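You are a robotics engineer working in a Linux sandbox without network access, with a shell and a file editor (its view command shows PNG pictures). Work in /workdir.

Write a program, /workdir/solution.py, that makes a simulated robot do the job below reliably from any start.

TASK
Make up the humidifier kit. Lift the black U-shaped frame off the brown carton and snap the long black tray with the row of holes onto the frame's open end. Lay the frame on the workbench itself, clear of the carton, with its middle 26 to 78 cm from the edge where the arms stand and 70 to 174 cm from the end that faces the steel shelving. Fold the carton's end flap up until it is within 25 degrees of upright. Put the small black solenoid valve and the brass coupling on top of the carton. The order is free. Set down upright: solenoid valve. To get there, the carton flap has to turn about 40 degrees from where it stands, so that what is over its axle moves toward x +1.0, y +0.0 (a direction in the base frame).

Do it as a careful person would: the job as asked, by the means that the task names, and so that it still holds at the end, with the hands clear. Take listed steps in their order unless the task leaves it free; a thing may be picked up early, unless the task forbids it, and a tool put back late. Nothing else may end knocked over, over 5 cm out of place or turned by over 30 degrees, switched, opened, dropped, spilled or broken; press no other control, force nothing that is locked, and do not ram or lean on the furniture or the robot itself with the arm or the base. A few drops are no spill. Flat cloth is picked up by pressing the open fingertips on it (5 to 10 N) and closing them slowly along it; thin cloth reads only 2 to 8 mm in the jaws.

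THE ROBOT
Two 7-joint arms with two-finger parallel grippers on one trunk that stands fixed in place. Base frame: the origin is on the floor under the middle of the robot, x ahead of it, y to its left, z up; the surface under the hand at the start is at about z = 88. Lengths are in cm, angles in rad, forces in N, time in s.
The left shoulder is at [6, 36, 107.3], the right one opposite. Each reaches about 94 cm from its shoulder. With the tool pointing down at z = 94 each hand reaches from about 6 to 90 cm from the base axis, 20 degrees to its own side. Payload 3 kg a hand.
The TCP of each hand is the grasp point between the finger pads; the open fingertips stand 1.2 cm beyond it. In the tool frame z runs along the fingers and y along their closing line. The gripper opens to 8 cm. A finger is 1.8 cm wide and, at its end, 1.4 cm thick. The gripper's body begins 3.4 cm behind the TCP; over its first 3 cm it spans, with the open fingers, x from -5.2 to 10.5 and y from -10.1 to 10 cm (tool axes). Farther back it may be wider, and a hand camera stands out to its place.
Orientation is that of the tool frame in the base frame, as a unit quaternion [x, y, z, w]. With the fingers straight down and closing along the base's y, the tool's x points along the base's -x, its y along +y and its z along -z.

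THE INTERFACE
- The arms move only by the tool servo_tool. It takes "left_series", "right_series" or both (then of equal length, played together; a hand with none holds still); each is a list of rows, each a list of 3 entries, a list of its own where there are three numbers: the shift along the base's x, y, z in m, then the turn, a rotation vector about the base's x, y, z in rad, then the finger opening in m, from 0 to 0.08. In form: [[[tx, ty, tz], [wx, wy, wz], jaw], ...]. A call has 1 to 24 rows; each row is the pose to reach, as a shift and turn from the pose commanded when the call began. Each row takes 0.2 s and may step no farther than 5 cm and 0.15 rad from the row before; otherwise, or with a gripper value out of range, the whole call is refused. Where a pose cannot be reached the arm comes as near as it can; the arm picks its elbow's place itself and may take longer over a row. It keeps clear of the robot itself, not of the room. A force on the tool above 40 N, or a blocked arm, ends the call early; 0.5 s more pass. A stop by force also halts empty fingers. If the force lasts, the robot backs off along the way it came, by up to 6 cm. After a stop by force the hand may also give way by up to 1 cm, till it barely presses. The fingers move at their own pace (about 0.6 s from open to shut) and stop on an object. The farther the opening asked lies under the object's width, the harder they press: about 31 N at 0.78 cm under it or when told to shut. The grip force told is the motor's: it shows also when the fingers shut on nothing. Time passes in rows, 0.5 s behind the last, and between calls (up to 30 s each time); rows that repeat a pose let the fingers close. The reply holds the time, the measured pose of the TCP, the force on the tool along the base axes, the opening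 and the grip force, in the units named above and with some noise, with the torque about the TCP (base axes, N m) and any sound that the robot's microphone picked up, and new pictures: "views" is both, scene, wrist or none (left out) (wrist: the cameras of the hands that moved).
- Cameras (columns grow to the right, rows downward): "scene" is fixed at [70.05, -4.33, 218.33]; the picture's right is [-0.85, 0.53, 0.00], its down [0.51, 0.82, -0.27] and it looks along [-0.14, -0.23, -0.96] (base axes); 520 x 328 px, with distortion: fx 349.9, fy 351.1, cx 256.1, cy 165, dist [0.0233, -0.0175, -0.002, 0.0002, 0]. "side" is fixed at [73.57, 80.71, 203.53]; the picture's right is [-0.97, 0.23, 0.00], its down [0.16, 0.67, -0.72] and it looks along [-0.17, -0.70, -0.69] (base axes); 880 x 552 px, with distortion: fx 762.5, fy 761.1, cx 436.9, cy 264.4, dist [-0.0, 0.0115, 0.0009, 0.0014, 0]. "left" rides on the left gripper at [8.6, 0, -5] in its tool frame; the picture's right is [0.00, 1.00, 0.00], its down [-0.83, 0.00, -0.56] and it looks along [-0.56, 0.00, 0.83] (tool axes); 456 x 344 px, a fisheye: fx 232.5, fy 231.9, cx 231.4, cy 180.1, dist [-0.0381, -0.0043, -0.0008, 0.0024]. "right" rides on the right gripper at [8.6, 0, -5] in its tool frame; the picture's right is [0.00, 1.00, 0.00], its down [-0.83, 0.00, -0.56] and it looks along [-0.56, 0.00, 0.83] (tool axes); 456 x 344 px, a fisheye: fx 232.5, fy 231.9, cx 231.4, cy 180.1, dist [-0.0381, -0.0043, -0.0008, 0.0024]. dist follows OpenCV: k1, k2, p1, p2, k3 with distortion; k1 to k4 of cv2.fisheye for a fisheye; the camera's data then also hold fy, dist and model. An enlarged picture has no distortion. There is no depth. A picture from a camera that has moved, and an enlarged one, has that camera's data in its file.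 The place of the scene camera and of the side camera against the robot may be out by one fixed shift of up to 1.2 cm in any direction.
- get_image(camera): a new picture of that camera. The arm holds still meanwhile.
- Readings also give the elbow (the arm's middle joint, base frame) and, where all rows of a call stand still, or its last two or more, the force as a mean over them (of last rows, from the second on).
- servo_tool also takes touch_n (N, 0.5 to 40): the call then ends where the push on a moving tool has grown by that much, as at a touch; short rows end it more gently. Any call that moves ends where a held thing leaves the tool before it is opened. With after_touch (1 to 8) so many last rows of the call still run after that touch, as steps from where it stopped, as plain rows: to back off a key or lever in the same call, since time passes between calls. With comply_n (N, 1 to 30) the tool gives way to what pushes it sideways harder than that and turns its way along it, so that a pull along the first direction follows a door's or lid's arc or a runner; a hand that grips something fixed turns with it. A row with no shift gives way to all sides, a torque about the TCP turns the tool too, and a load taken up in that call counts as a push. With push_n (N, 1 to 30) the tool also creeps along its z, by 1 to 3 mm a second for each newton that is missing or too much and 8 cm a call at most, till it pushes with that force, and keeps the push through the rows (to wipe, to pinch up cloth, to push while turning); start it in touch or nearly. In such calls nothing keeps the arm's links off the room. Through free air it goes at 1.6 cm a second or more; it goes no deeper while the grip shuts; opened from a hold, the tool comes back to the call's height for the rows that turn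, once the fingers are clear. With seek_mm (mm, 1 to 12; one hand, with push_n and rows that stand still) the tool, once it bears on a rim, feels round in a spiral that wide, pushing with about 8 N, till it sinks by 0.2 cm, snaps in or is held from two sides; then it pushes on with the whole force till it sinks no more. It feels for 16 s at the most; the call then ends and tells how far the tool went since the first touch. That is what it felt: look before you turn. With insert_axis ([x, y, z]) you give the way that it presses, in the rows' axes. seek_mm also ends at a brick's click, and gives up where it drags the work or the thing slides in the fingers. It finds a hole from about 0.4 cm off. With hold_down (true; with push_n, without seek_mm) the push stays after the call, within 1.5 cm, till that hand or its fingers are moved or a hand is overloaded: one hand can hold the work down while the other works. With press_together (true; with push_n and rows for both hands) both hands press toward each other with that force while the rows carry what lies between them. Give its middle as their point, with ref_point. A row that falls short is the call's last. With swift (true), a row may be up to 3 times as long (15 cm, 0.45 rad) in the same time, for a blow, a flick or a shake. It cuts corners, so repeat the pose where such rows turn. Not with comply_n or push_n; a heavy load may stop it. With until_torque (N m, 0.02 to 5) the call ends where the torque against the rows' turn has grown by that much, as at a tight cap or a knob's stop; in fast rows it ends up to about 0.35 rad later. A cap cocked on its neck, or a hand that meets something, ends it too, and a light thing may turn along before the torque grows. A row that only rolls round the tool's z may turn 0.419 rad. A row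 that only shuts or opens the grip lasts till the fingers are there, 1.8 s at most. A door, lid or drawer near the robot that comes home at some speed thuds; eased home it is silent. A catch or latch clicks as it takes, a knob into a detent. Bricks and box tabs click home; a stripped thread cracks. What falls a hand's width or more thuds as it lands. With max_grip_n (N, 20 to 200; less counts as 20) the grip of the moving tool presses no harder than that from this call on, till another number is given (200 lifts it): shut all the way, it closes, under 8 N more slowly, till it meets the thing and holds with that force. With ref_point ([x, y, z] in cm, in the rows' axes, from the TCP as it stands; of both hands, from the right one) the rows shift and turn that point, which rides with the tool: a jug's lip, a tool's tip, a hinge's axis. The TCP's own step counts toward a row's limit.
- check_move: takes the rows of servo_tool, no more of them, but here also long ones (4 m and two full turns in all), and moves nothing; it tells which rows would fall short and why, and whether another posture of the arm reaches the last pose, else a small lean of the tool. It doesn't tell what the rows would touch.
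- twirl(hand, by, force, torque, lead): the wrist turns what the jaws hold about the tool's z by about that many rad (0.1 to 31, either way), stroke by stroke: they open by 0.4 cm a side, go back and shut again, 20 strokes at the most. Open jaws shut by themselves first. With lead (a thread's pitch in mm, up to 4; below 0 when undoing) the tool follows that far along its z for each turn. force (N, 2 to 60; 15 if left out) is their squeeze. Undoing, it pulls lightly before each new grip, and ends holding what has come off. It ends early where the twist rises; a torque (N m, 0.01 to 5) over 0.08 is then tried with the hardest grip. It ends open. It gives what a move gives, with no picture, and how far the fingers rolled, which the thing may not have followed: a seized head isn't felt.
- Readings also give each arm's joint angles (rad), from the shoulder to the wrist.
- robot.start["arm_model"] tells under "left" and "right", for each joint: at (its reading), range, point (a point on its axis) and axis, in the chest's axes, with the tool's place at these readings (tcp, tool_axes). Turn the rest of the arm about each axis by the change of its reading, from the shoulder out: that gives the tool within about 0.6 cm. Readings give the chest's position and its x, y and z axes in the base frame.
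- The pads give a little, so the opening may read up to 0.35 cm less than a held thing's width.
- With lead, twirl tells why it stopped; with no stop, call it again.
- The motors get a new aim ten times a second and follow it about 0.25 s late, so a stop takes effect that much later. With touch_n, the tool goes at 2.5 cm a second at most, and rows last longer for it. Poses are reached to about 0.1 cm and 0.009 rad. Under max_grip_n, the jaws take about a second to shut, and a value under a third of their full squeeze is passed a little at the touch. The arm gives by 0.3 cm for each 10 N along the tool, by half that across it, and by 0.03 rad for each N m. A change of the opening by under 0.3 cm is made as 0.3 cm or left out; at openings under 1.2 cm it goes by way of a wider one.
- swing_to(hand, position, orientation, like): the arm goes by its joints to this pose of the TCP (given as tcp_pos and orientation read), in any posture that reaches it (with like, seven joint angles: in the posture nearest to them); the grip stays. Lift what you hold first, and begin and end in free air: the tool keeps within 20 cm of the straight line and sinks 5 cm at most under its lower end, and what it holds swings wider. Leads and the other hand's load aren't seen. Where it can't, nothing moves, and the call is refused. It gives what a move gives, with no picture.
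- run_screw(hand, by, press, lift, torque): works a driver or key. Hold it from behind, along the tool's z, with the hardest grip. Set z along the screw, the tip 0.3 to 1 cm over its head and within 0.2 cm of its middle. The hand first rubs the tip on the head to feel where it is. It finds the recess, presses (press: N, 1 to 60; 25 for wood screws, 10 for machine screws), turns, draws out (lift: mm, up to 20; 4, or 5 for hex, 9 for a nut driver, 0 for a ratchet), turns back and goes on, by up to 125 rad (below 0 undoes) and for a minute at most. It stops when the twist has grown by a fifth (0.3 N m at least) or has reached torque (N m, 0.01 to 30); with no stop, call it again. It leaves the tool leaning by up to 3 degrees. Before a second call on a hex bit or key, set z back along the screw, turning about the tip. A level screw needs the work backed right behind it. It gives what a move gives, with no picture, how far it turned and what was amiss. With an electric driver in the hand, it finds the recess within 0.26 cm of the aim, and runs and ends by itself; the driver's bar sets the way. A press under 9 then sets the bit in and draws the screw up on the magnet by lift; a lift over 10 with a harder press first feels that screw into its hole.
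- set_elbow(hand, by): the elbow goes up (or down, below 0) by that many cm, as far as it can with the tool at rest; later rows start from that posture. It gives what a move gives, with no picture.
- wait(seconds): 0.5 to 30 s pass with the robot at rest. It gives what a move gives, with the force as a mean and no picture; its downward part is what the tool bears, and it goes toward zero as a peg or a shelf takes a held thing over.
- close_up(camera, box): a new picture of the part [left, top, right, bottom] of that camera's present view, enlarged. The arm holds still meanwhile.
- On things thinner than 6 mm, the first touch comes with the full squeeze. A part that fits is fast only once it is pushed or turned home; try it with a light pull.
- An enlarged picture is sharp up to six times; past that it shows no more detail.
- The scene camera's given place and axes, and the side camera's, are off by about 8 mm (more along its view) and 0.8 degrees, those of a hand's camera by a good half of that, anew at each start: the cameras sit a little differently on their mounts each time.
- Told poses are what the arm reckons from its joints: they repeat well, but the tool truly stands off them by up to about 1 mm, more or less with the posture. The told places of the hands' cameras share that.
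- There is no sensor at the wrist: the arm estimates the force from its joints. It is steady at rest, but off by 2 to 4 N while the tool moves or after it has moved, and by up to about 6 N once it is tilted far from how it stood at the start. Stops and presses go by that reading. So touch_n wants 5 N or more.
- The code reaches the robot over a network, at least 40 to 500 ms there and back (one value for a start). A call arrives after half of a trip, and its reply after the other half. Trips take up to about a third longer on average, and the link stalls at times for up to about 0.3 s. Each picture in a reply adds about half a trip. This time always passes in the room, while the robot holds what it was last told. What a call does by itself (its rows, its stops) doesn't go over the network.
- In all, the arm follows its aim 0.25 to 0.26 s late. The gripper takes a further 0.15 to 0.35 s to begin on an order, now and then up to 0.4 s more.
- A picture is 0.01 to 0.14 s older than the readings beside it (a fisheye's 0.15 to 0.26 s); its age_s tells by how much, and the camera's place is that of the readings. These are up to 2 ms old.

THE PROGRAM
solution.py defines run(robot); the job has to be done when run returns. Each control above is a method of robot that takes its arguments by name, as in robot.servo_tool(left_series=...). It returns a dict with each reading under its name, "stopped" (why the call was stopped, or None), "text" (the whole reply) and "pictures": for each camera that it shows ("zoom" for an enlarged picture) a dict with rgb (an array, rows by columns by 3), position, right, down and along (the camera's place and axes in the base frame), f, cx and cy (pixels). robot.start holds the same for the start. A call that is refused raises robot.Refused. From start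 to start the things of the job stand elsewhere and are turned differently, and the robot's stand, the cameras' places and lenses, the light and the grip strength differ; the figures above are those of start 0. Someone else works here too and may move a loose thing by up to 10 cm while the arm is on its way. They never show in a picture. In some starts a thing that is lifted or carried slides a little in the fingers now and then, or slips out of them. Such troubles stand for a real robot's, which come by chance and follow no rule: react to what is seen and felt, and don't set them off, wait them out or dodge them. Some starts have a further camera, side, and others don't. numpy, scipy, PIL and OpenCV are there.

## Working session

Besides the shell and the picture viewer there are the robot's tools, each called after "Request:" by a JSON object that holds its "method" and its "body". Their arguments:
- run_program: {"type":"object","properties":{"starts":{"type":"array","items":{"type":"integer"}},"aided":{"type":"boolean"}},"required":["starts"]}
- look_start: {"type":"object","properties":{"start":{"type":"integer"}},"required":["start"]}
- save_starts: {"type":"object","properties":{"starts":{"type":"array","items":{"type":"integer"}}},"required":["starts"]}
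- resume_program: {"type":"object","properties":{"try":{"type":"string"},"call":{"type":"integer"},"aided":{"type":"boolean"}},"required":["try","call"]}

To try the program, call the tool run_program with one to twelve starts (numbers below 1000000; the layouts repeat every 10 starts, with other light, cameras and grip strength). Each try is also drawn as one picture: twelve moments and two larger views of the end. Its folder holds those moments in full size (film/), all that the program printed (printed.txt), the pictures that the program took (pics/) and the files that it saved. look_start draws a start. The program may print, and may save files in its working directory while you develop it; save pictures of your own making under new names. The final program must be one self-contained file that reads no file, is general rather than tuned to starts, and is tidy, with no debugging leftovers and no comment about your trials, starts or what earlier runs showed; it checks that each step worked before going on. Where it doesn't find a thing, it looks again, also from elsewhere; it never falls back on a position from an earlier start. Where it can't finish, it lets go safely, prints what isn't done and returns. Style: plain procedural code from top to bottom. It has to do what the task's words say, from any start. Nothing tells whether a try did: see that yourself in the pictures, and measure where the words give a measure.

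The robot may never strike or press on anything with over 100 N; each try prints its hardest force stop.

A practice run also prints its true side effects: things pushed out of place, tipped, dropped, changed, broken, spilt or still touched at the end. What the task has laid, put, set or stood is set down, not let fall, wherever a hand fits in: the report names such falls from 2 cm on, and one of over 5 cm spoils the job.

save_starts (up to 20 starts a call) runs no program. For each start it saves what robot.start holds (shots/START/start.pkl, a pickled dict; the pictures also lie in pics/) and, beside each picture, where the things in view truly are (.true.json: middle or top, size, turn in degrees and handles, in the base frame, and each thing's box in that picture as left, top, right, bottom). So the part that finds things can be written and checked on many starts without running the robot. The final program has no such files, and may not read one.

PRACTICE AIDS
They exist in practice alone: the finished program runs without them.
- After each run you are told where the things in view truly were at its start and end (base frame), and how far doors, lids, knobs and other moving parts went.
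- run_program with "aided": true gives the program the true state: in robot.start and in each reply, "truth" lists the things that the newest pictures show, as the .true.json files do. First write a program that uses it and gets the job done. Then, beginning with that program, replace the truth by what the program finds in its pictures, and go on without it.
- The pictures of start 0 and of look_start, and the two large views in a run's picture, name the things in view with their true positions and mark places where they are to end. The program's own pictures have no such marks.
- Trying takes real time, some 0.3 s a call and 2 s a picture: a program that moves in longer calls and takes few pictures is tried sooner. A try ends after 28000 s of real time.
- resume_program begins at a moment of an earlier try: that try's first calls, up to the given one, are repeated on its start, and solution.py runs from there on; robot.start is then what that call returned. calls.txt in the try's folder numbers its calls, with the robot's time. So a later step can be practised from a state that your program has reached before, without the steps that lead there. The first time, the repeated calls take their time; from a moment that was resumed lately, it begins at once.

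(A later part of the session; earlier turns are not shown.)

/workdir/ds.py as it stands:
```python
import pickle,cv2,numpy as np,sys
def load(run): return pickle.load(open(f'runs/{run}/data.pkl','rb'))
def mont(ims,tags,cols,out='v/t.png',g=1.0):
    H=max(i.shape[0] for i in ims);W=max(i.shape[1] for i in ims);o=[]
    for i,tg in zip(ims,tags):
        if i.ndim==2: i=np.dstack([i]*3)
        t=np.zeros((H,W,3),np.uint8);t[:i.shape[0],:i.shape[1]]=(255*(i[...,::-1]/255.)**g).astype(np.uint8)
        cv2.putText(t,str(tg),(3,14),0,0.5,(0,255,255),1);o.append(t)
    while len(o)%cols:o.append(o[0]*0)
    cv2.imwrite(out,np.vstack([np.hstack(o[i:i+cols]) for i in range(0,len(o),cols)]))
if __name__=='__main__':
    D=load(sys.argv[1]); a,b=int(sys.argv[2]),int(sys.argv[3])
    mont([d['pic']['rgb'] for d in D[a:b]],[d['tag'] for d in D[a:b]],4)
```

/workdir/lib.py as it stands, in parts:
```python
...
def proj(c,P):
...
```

View /workdir/v/t.png

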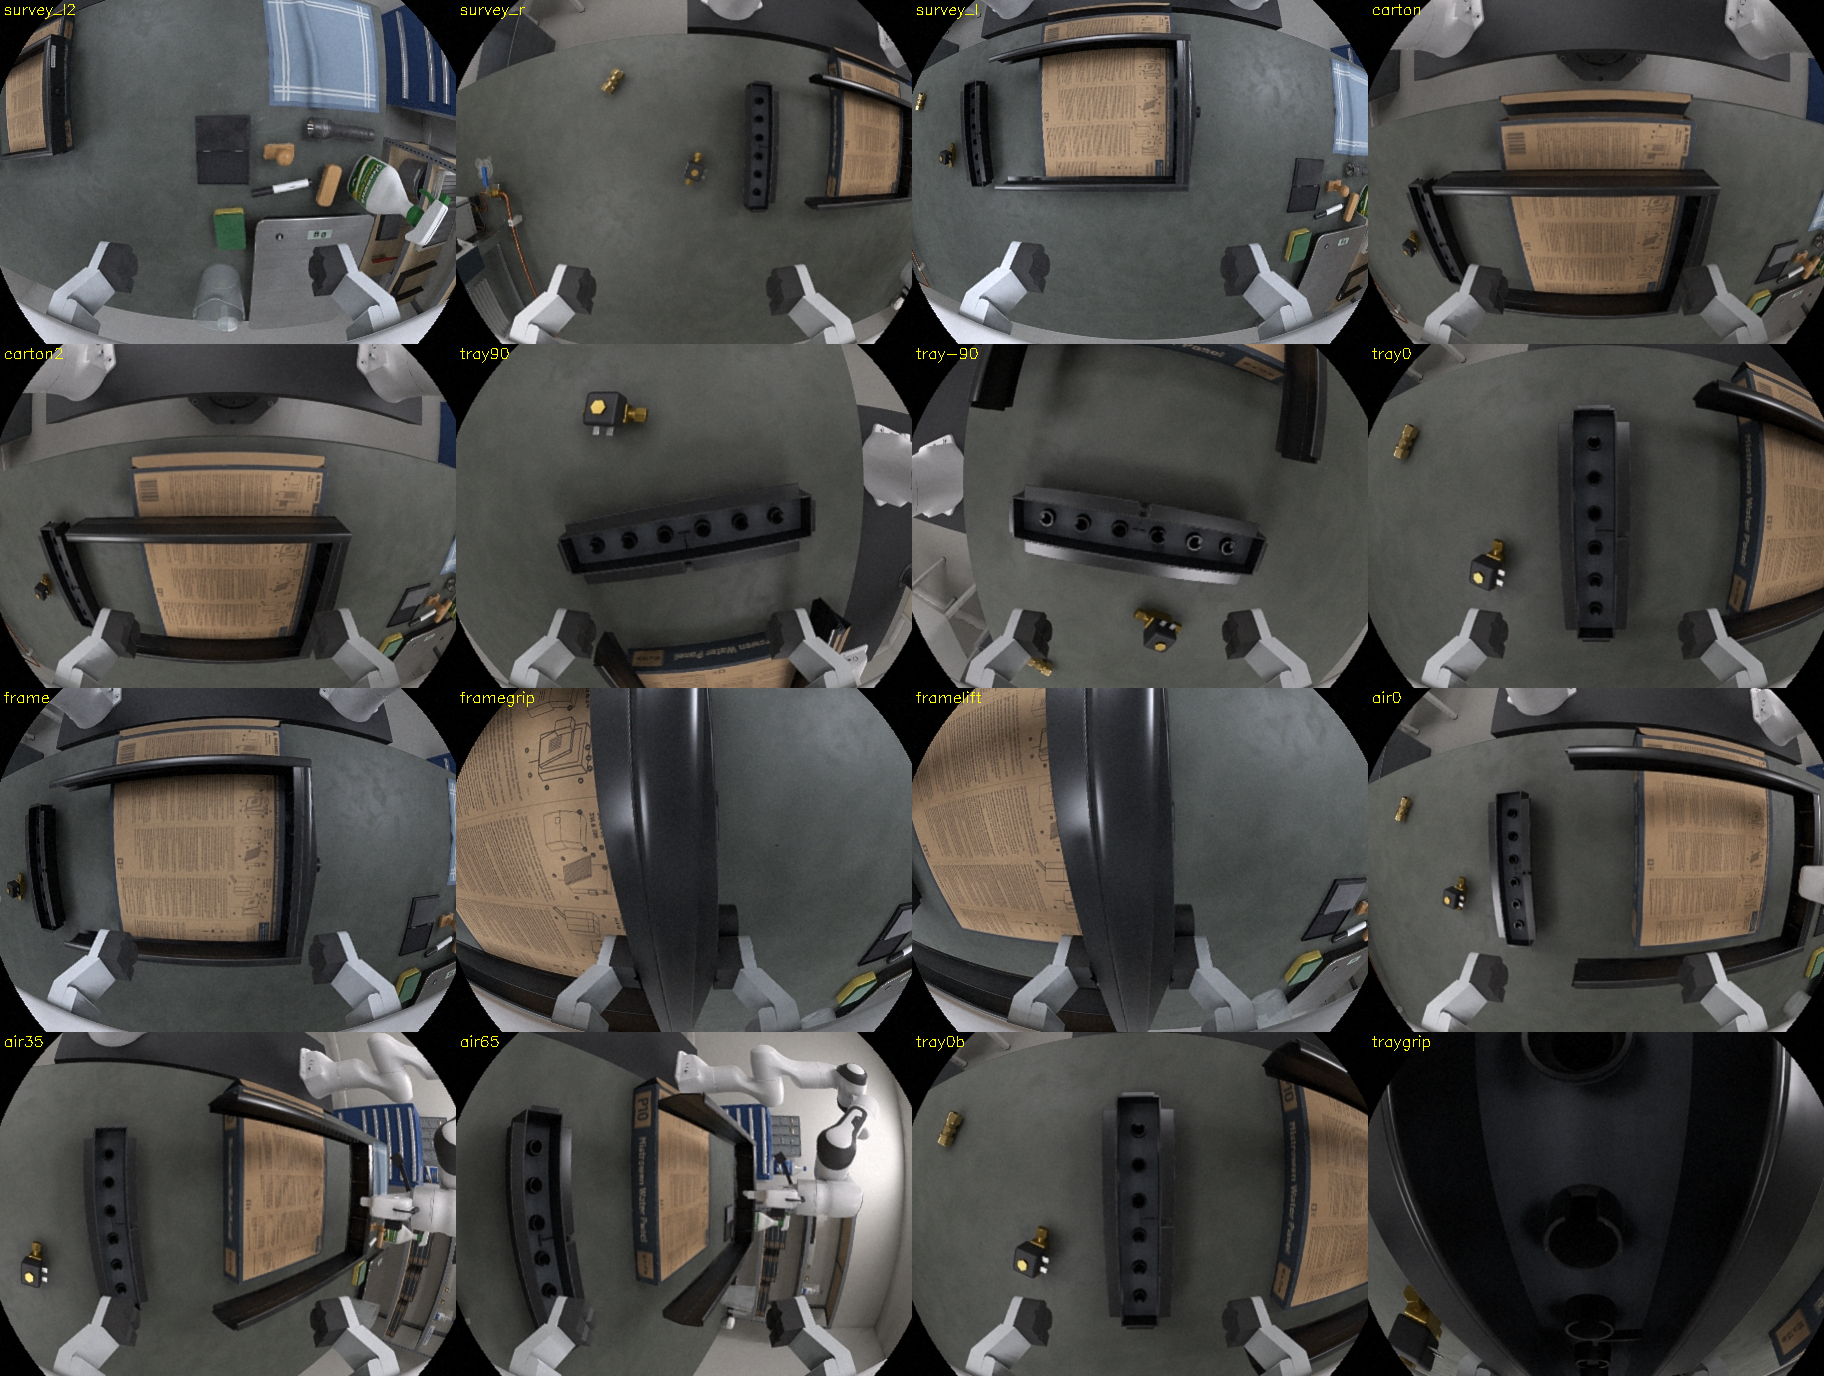

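View /workdir/runs/011_start0/film.png

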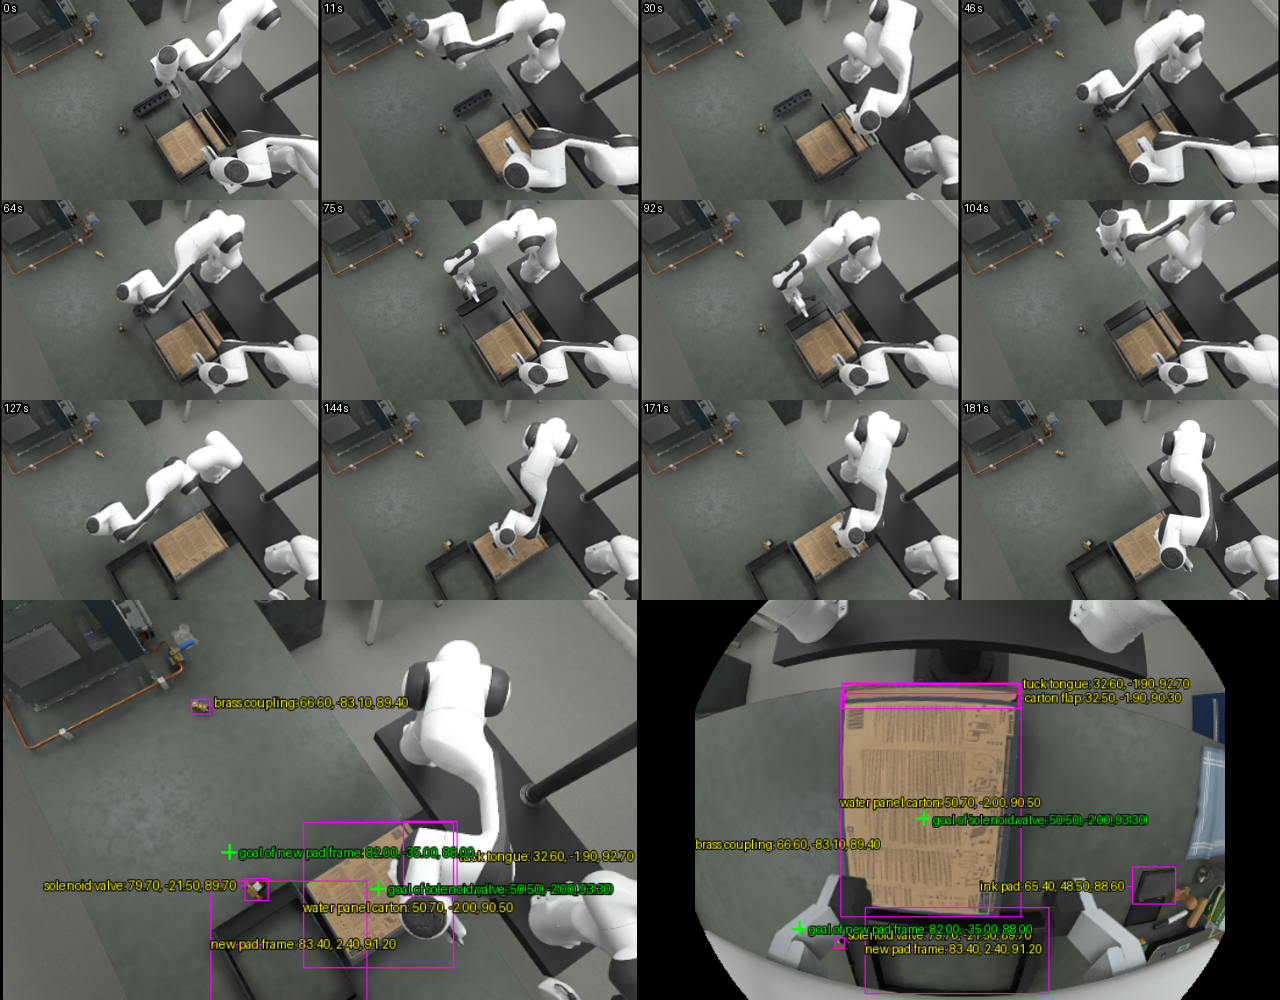

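```bash
cd /workdir && cat runs/011_start0/printed.txt | cut -c1-220; python ds.py 011_start0 16 32; grep -n "" runs/011_start0/calls.txt | sed -n 55,80p | cut -c1-200
```

```text
flap 18.5 [0.6 0.  0. ]
in hand [-0.03  0.44 -0.02] {'name': 'clean distribution tray', 'centre': [53.5, -31.2, 101.8], 'size': [26.4, 7.1, 5.0], 'yaw': 0.0, 'tilt': 90, 'foot_top_z': [98.2, 105.4]} {'name': 'new pad frame', 'centre': [53.6, -4
off right [ 53.75662791 -21.74       101.76244186] [ 53.87 -22.31 101.71]
off right [ 53.75662791 -21.44       101.76244186] [ 53.86 -22.14 101.66]
off right [ 53.75662791 -21.14       101.76244186] [ 53.86 -21.99 101.7 ]
snap True 3.799999999999999 (15.5, -16.4) -18.5
off left [ 85.1   20.   102.25] [ 83.25  19.63 102.31]
off left [85.1 20.  94.8] [83.23 19.71 94.84]
off left [85.1 20.  93.4] [83.31 19.62 93.57]
laid t=111.2 | l [83.31, 19.62, 93.57] F[-1.2, 0.3, 0.3] T[-0.04, -0.15, 0.22] w3.04 g30.9 | r [45.04, -50.0, 119.99] F[0.5, -1.6, 1.4] T[0.03, 0.08, 0.12] w8.0 g0.1
      new pad frame {'centre': [83.3, 2.4, 91.3], 'yaw': 180.0, 'tilt': 89, 'foot_top_z': [88.2, 94.4]}
      clean distribution tray {'centre': [83.3, -15.1, 91.5], 'yaw': 0.0, 'tilt': 89, 'foot_top_z': [87.9, 95.1]}
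off left [85.1 20.  93.4] [83.31 19.61 93.47]
off left [ 85.1  20.  103.3] [ 83.03  19.68 103.35]
off left [ 68.2     5.    118.372] [ 66.32   4.6  118.47]
off left [ 40.  40. 122.] [ 38.13  39.62 122.06]
off right [ 78.6 -31.   92.2] [ 78.78 -30.98  94.35]
STOPPED stopped in row 1 (right hand): the force on the tool passed its limit at 40 N (the reading
solenoid valve 0.25 0.0
in hand [ 25.76 -15.39 -11.31] {'name': 'solenoid valve', 'centre': [79.7, -21.5, 89.7], 'size': [6.8, 4.0, 5.9], 'yaw': 100.0, 'tilt': 70, 'foot_top_z': [86.8, 92.5]}
{'name': 'solenoid valve', 'centre': [79.7, -21.5, 89.7], 'size': [6.8, 4.0, 5.9], 'yaw': 100.0, 'tilt': 70, 'foot_top_z': [86.8, 92.5]}
off right [ 67.33801334 -83.05932827 101.2287908 ] [ 66.13 -77.35 101.71]
off right [ 66.64359739 -82.9815962   97.6288    ] [ 65.44 -77.22  98.15]
off right [ 67.  -82.8  96.6] [ 65.77 -77.04  97.14]
off right [ 67.  -82.8  89.6] [ 65.85 -77.08  90.08]
off right [ 67.  -82.8  89.6] [ 65.84 -77.07  90.09]
brass coupling 0.0 16.7
off right [ 67.  -82.8  98.6] [ 65.8  -77.03  99.13]
off right [45.1 -6.  98.6] [43.91 -0.23 99.09]
in hand [ 22.69 -82.87  -9.69] {'name': 'brass coupling', 'centre': [66.6, -83.1, 89.4], 'size': [5.2, 3.1, 2.7], 'yaw': 124.0, 'tilt': 0, 'foot_top_z': [88.0, 90.7]}
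off right [45.1  -6.   94.65] [43.92 -0.24 95.13]
off right [45.1  -6.   94.65] [43.92 -0.25 95.13]
off right [ 45.1  -6.  103.6] [ 43.9   -0.26 104.11]
off right [ 44.86734968  -6.         108.31721717] [ 43.71  -0.31 108.88]
{'name': 'brass coupling', 'centre': [66.6, -83.1, 89.4], 'size': [5.2, 3.1, 2.7], 'yaw': 124.0, 'tilt': 0, 'foot_top_z': [88.0, 90.7]}
off right [ 47.13105172  -2.         122.19448286] [ 45.94   3.72 122.7 ]
55:55 117.2 s servo_tool
56:56 120.5 s servo_tool
57:57 122.5 s servo_tool
58:58 126.5 s servo_tool
59:59 128.6 s servo_tool
60:60 130.1 s servo_tool
61:61 131.9 s servo_tool
62:62 134.4 s servo_tool
63:63 136.1 s servo_tool
64:64 139.3 s servo_tool
65:65 141.5 s servo_tool
66:66 143.5 s servo_tool
67:67 145.3 s servo_tool
68:68 147.1 s servo_tool
69:69 151.9 s servo_tool
70:70 155.0 s servo_tool
71:71 156.5 s servo_tool
72:72 158.3 s servo_tool
73:73 162.1 s servo_tool
74:74 163.9 s servo_tool
75:75 169.3 s servo_tool
76:76 170.7 s servo_tool
77:77 173.0 s servo_tool
78:78 175.0 s servo_tool
79:79 176.8 s servo_tool
80:80 178.6 s servo_tool
```

View /workdir/v/t.png

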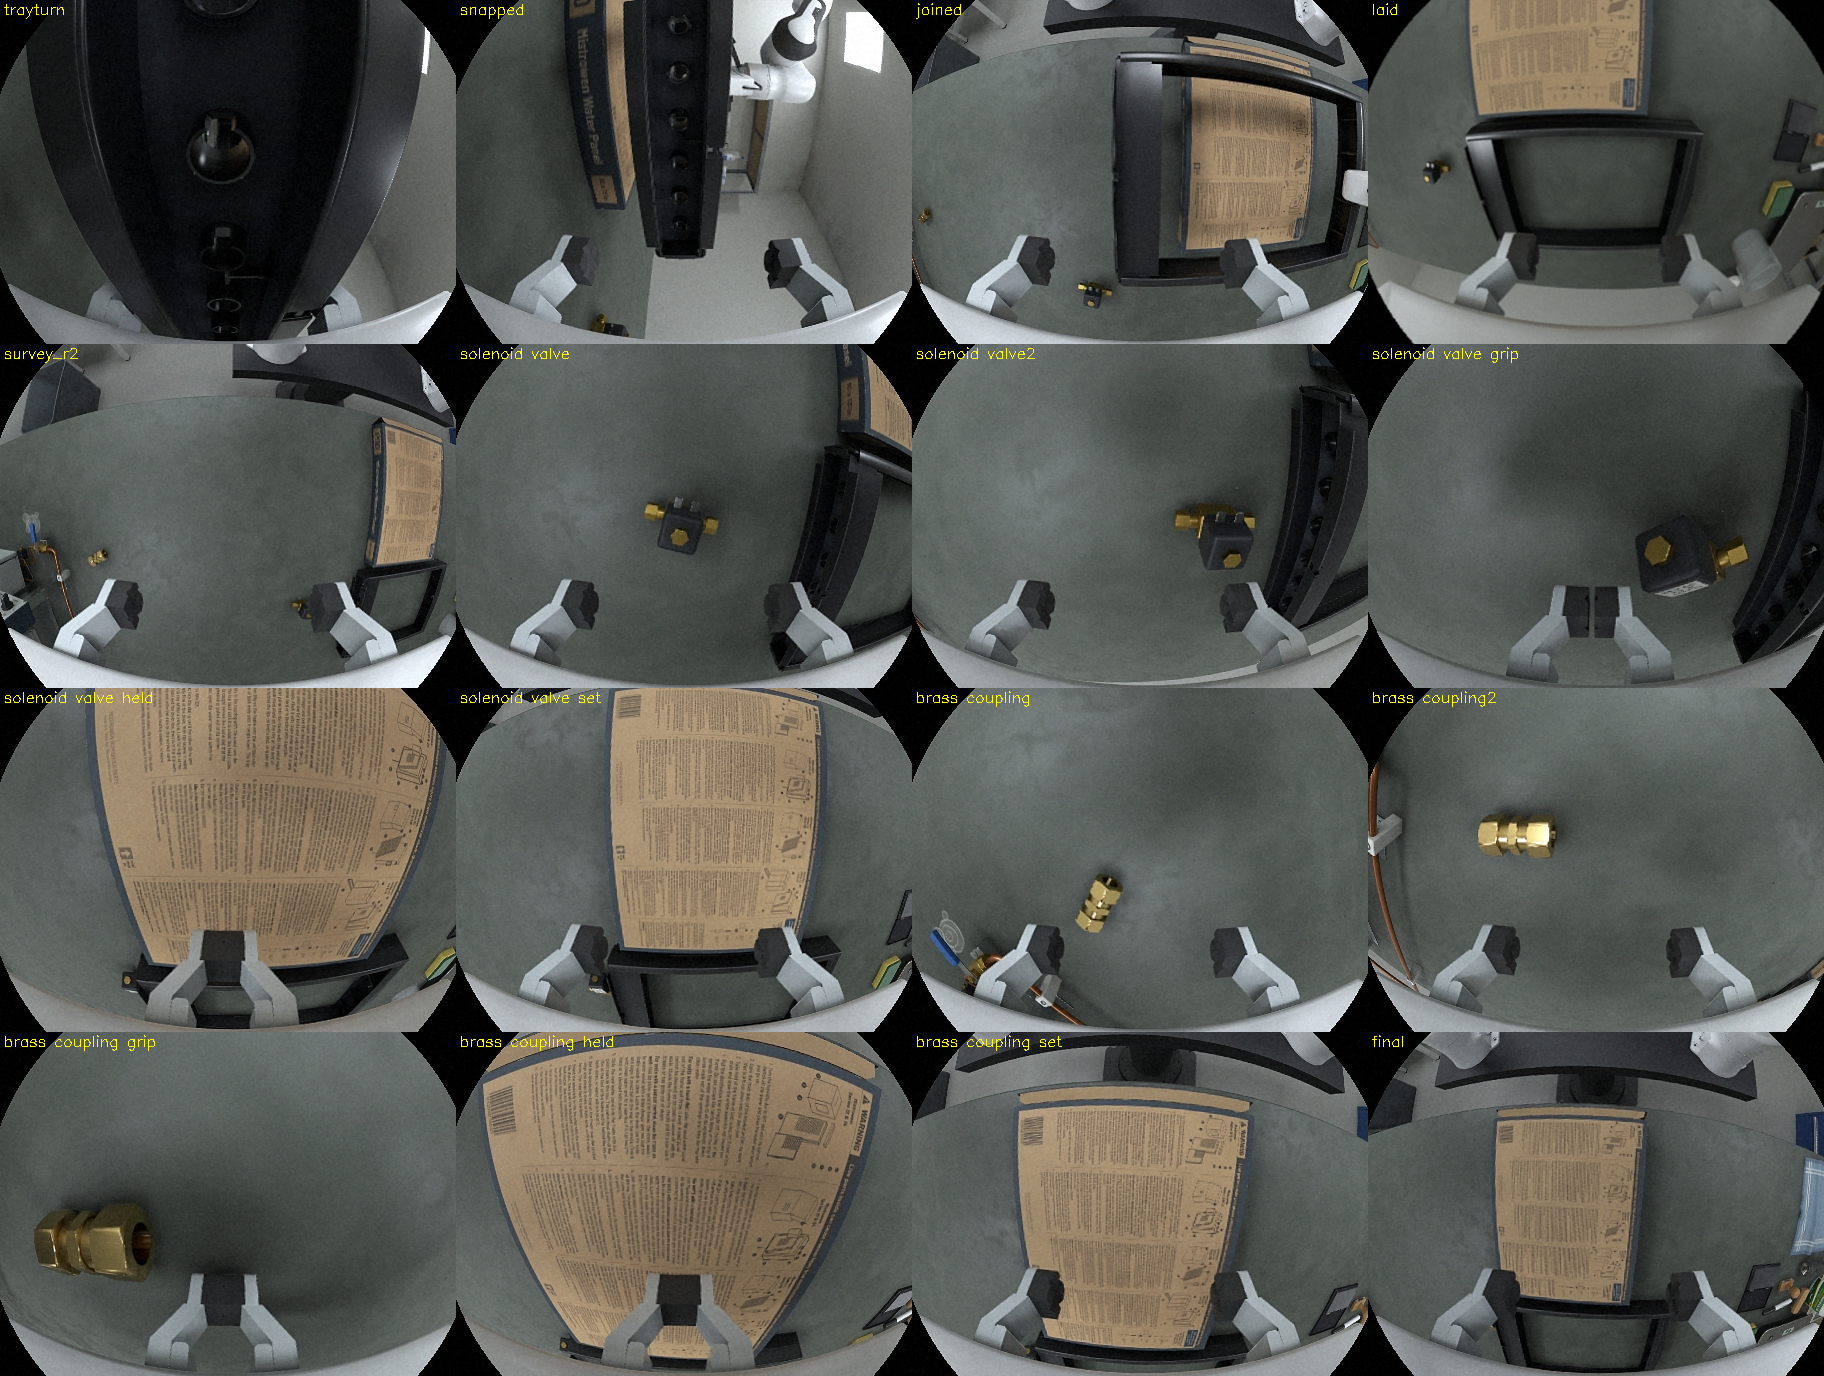

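```bash
cd /workdir && python -c "
from ds import *
for run in ['011_start0','011_start11','011_start12','011_start13','011_start15']:
    D=load(run); last={}
    print(run)
    for d in D:
        for n in ('solenoid valve','brass coupling','clean distribution tray'):
            if n in d['truth']:
                t=d['truth'][n]; c=(tuple(t['centre']),t['yaw'],t['tilt'])
                if n in last and c!=last[n] and n!='clean distribution tray': print('  ',d['tag'],n,last[n],'->',c,d['tcp'])
                last[n]=c
"

```

```text
011_start0
   solenoid valve2 solenoid valve ((78.6, -31.0, 90.9), 80.0, 0) -> ((80.7, -24.9, 90.9), 79.0, 0) [ 78.21 -30.91  99.15]
   solenoid valve grip solenoid valve ((80.7, -24.9, 90.9), 79.0, 0) -> ((79.7, -21.9, 89.9), 104.0, 83) [ 79.09 -31.14  94.74]
   solenoid valve held solenoid valve ((79.7, -21.9, 89.9), 104.0, 83) -> ((79.7, -21.5, 89.7), 100.0, 70) [ 53.94  -6.11 101.01]
   brass coupling grip brass coupling ((67.0, -82.8, 89.4), 117.0, 0) -> ((66.6, -83.1, 89.4), 124.0, 0) [ 65.84 -77.07  90.09]
011_start11
   solenoid valve grip solenoid valve ((74.4, -32.7, 90.9), -81.0, 0) -> ((74.4, -32.6, 91.0), -81.0, 0) [ 74.44 -32.69  92.2 ]
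011_start12
   solenoid valve grip solenoid valve ((54.9, -47.7, 90.9), -19.0, 0) -> ((54.9, -47.7, 91.0), -19.0, 0) [ 54.86 -47.71  92.21]
   solenoid valve held solenoid valve ((54.9, -47.7, 91.0), -19.0, 0) -> ((49.0, -5.9, 99.9), -90.0, 0) [ 49.08  -5.96 101.15]
   solenoid valve set solenoid valve ((49.0, -5.9, 99.9), -90.0, 0) -> ((49.1, -5.9, 95.9), -90.0, 0) [ 48.87  -6.   110.88]
   brass coupling held brass coupling ((36.0, -64.9, 89.4), -34.0, 0) -> ((40.2, -5.9, 98.3), 90.0, 0) [40.11 -5.92 98.59]
   brass coupling set brass coupling ((40.2, -5.9, 98.3), 90.0, 0) -> ((40.2, -5.9, 94.4), 90.0, 0) [ 39.89  -6.01 108.33]
011_start13
011_start15
```

```bash
cd /workdir && cat > t1.py <<'E'
from ds import *
from lib import proj
ims=[];tags=[]
for run,tg,n in [('011_start12','solenoid valve','solenoid valve'),('011_start12','solenoid valve2','solenoid valve'),('011_start11','solenoid valve2','solenoid valve'),('011_start0','solenoid valve','solenoid valve'),('011_start0','solenoid valve grip','solenoid valve'),('011_start12','solenoid valve set','solenoid valve'),('011_start12','brass coupling set','brass coupling'),('011_start12','brass coupling2','brass coupling')]:
    d=[d for d in load(run) if d['tag']==tg][0]
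    t=d['truth'][n]; u,v=proj(d['pic'],t['centre'])[0]; h=int(232*5/np.linalg.norm(np.array(t['centre'])-d['pic']['position']))
    M=np.array([[220/h,0,220-u*220/h],[0,220/h,220-v*220/h]])
    ims.append(cv2.warpAffine(d['pic']['rgb'],M,(440,440),flags=cv2.INTER_CUBIC));tags.append(f"{tg} {t['yaw']} {t['tilt']}")
    print(tg,t,d['pic']['position'])
mont(ims,tags,4,g=0.7)
print({k:v for k,v in d['pic'].items() if k!='rgb'})
E
python t1.py; for s in 0 11 12 13 15; do head -1 runs/011_start$s/printed.txt; done; cat runs/011_start15/printed.txt | cut -c1-400
```

```text
solenoid valve {'name': 'solenoid valve', 'centre': [54.9, -47.7, 90.9], 'size': [6.8, 4.0, 5.9], 'yaw': -19.0, 'tilt': 0, 'foot_top_z': [88.0, 93.9]} [ 48.53 -46.12 109.8 ]
solenoid valve2 {'name': 'solenoid valve', 'centre': [54.9, -47.7, 90.9], 'size': [6.8, 4.0, 5.9], 'yaw': -19.0, 'tilt': 0, 'foot_top_z': [88.0, 93.9]} [ 52.02 -56.22 104.21]
solenoid valve2 {'name': 'solenoid valve', 'centre': [74.4, -32.7, 90.9], 'size': [6.8, 4.0, 5.9], 'yaw': -81.0, 'tilt': 0, 'foot_top_z': [88.0, 93.9]} [ 65.49 -34.08 104.19]
solenoid valve {'name': 'solenoid valve', 'centre': [78.6, -31.0, 90.9], 'size': [6.8, 4.0, 5.9], 'yaw': 80.0, 'tilt': 0, 'foot_top_z': [88.0, 93.9]} [ 71.77 -31.49 109.74]
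solenoid valve grip {'name': 'solenoid valve', 'centre': [79.7, -21.9, 89.9], 'size': [6.8, 4.0, 5.9], 'yaw': 104.0, 'tilt': 83, 'foot_top_z': [87.5, 92.3]} [ 70.42 -29.81  99.55]
solenoid valve set {'name': 'solenoid valve', 'centre': [49.1, -5.9, 95.9], 'size': [6.8, 4.0, 5.9], 'yaw': -90.0, 'tilt': 0, 'foot_top_z': [93.0, 98.9]} [ 41.9   -6.01 118.02]
brass coupling set {'name': 'brass coupling', 'centre': [40.2, -5.9, 94.4], 'size': [5.2, 3.1, 2.7], 'yaw': 90.0, 'tilt': 0, 'foot_top_z': [93.0, 95.7]} [ 32.93  -6.05 115.42]
brass coupling2 {'name': 'brass coupling', 'centre': [36.0, -64.9, 89.4], 'size': [5.2, 3.1, 2.7], 'yaw': -34.0, 'tilt': 0, 'foot_top_z': [88.0, 90.7]} [ 41.09 -57.39 102.73]
{'position': array([ 41.09, -57.39, 102.73]), 'right': array([ 0.8301, -0.5577,  0.0049]), 'down': array([-0.4638, -0.6853,  0.5614]), 'along': array([-0.3098, -0.4683, -0.8275]), 'f': 232.5, 'cx': 231.4, 'cy': 180.1, 'fy': 231.9, 'dist': array([-0.0381, -0.0043, -0.0008,  0.0024]), 'model': 'fisheye', 'age_s': 0.161}
flap 18.5 [0.6 0.  0. ]
flap 18.5 [0.6 0.  0. ]
flap 18.5 [0.6 0.  0. ]
flap 18.5 [0.5 0.  0. ]
flap 18.5 [0.6 0.  0. ]
flap 18.5 [0.6 0.  0. ]
STOPPED stopped in row 16 (right hand): the force on the tool passed its limit at 40 N (the readin
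tray lost t=85.1 | l [48.59, 22.43, 104.27] F[1.05, 0.53, -3.45] T[0.21, 0.02, 0.06] w3.01 g41.1 | r [48.64, -21.61, 102.12] F[-1.08, -1.09, -0.36] T[0.05, -0.07, -0.29] w4.5 g41.3
    > stops so far: 1, the hardest at 40 N
      new pad frame {'centre': [48.5, 5.2, 102.0], 'yaw': 180.0, 'tilt': 90, 'foot_top_z': [99.0, 105.0]}
      clean distribution tray {'centre': [48.7, -21.2, 102.1], 'yaw': 0.0, 'tilt': 89, 'foot_top_z': [98.5, 105.8]}
```

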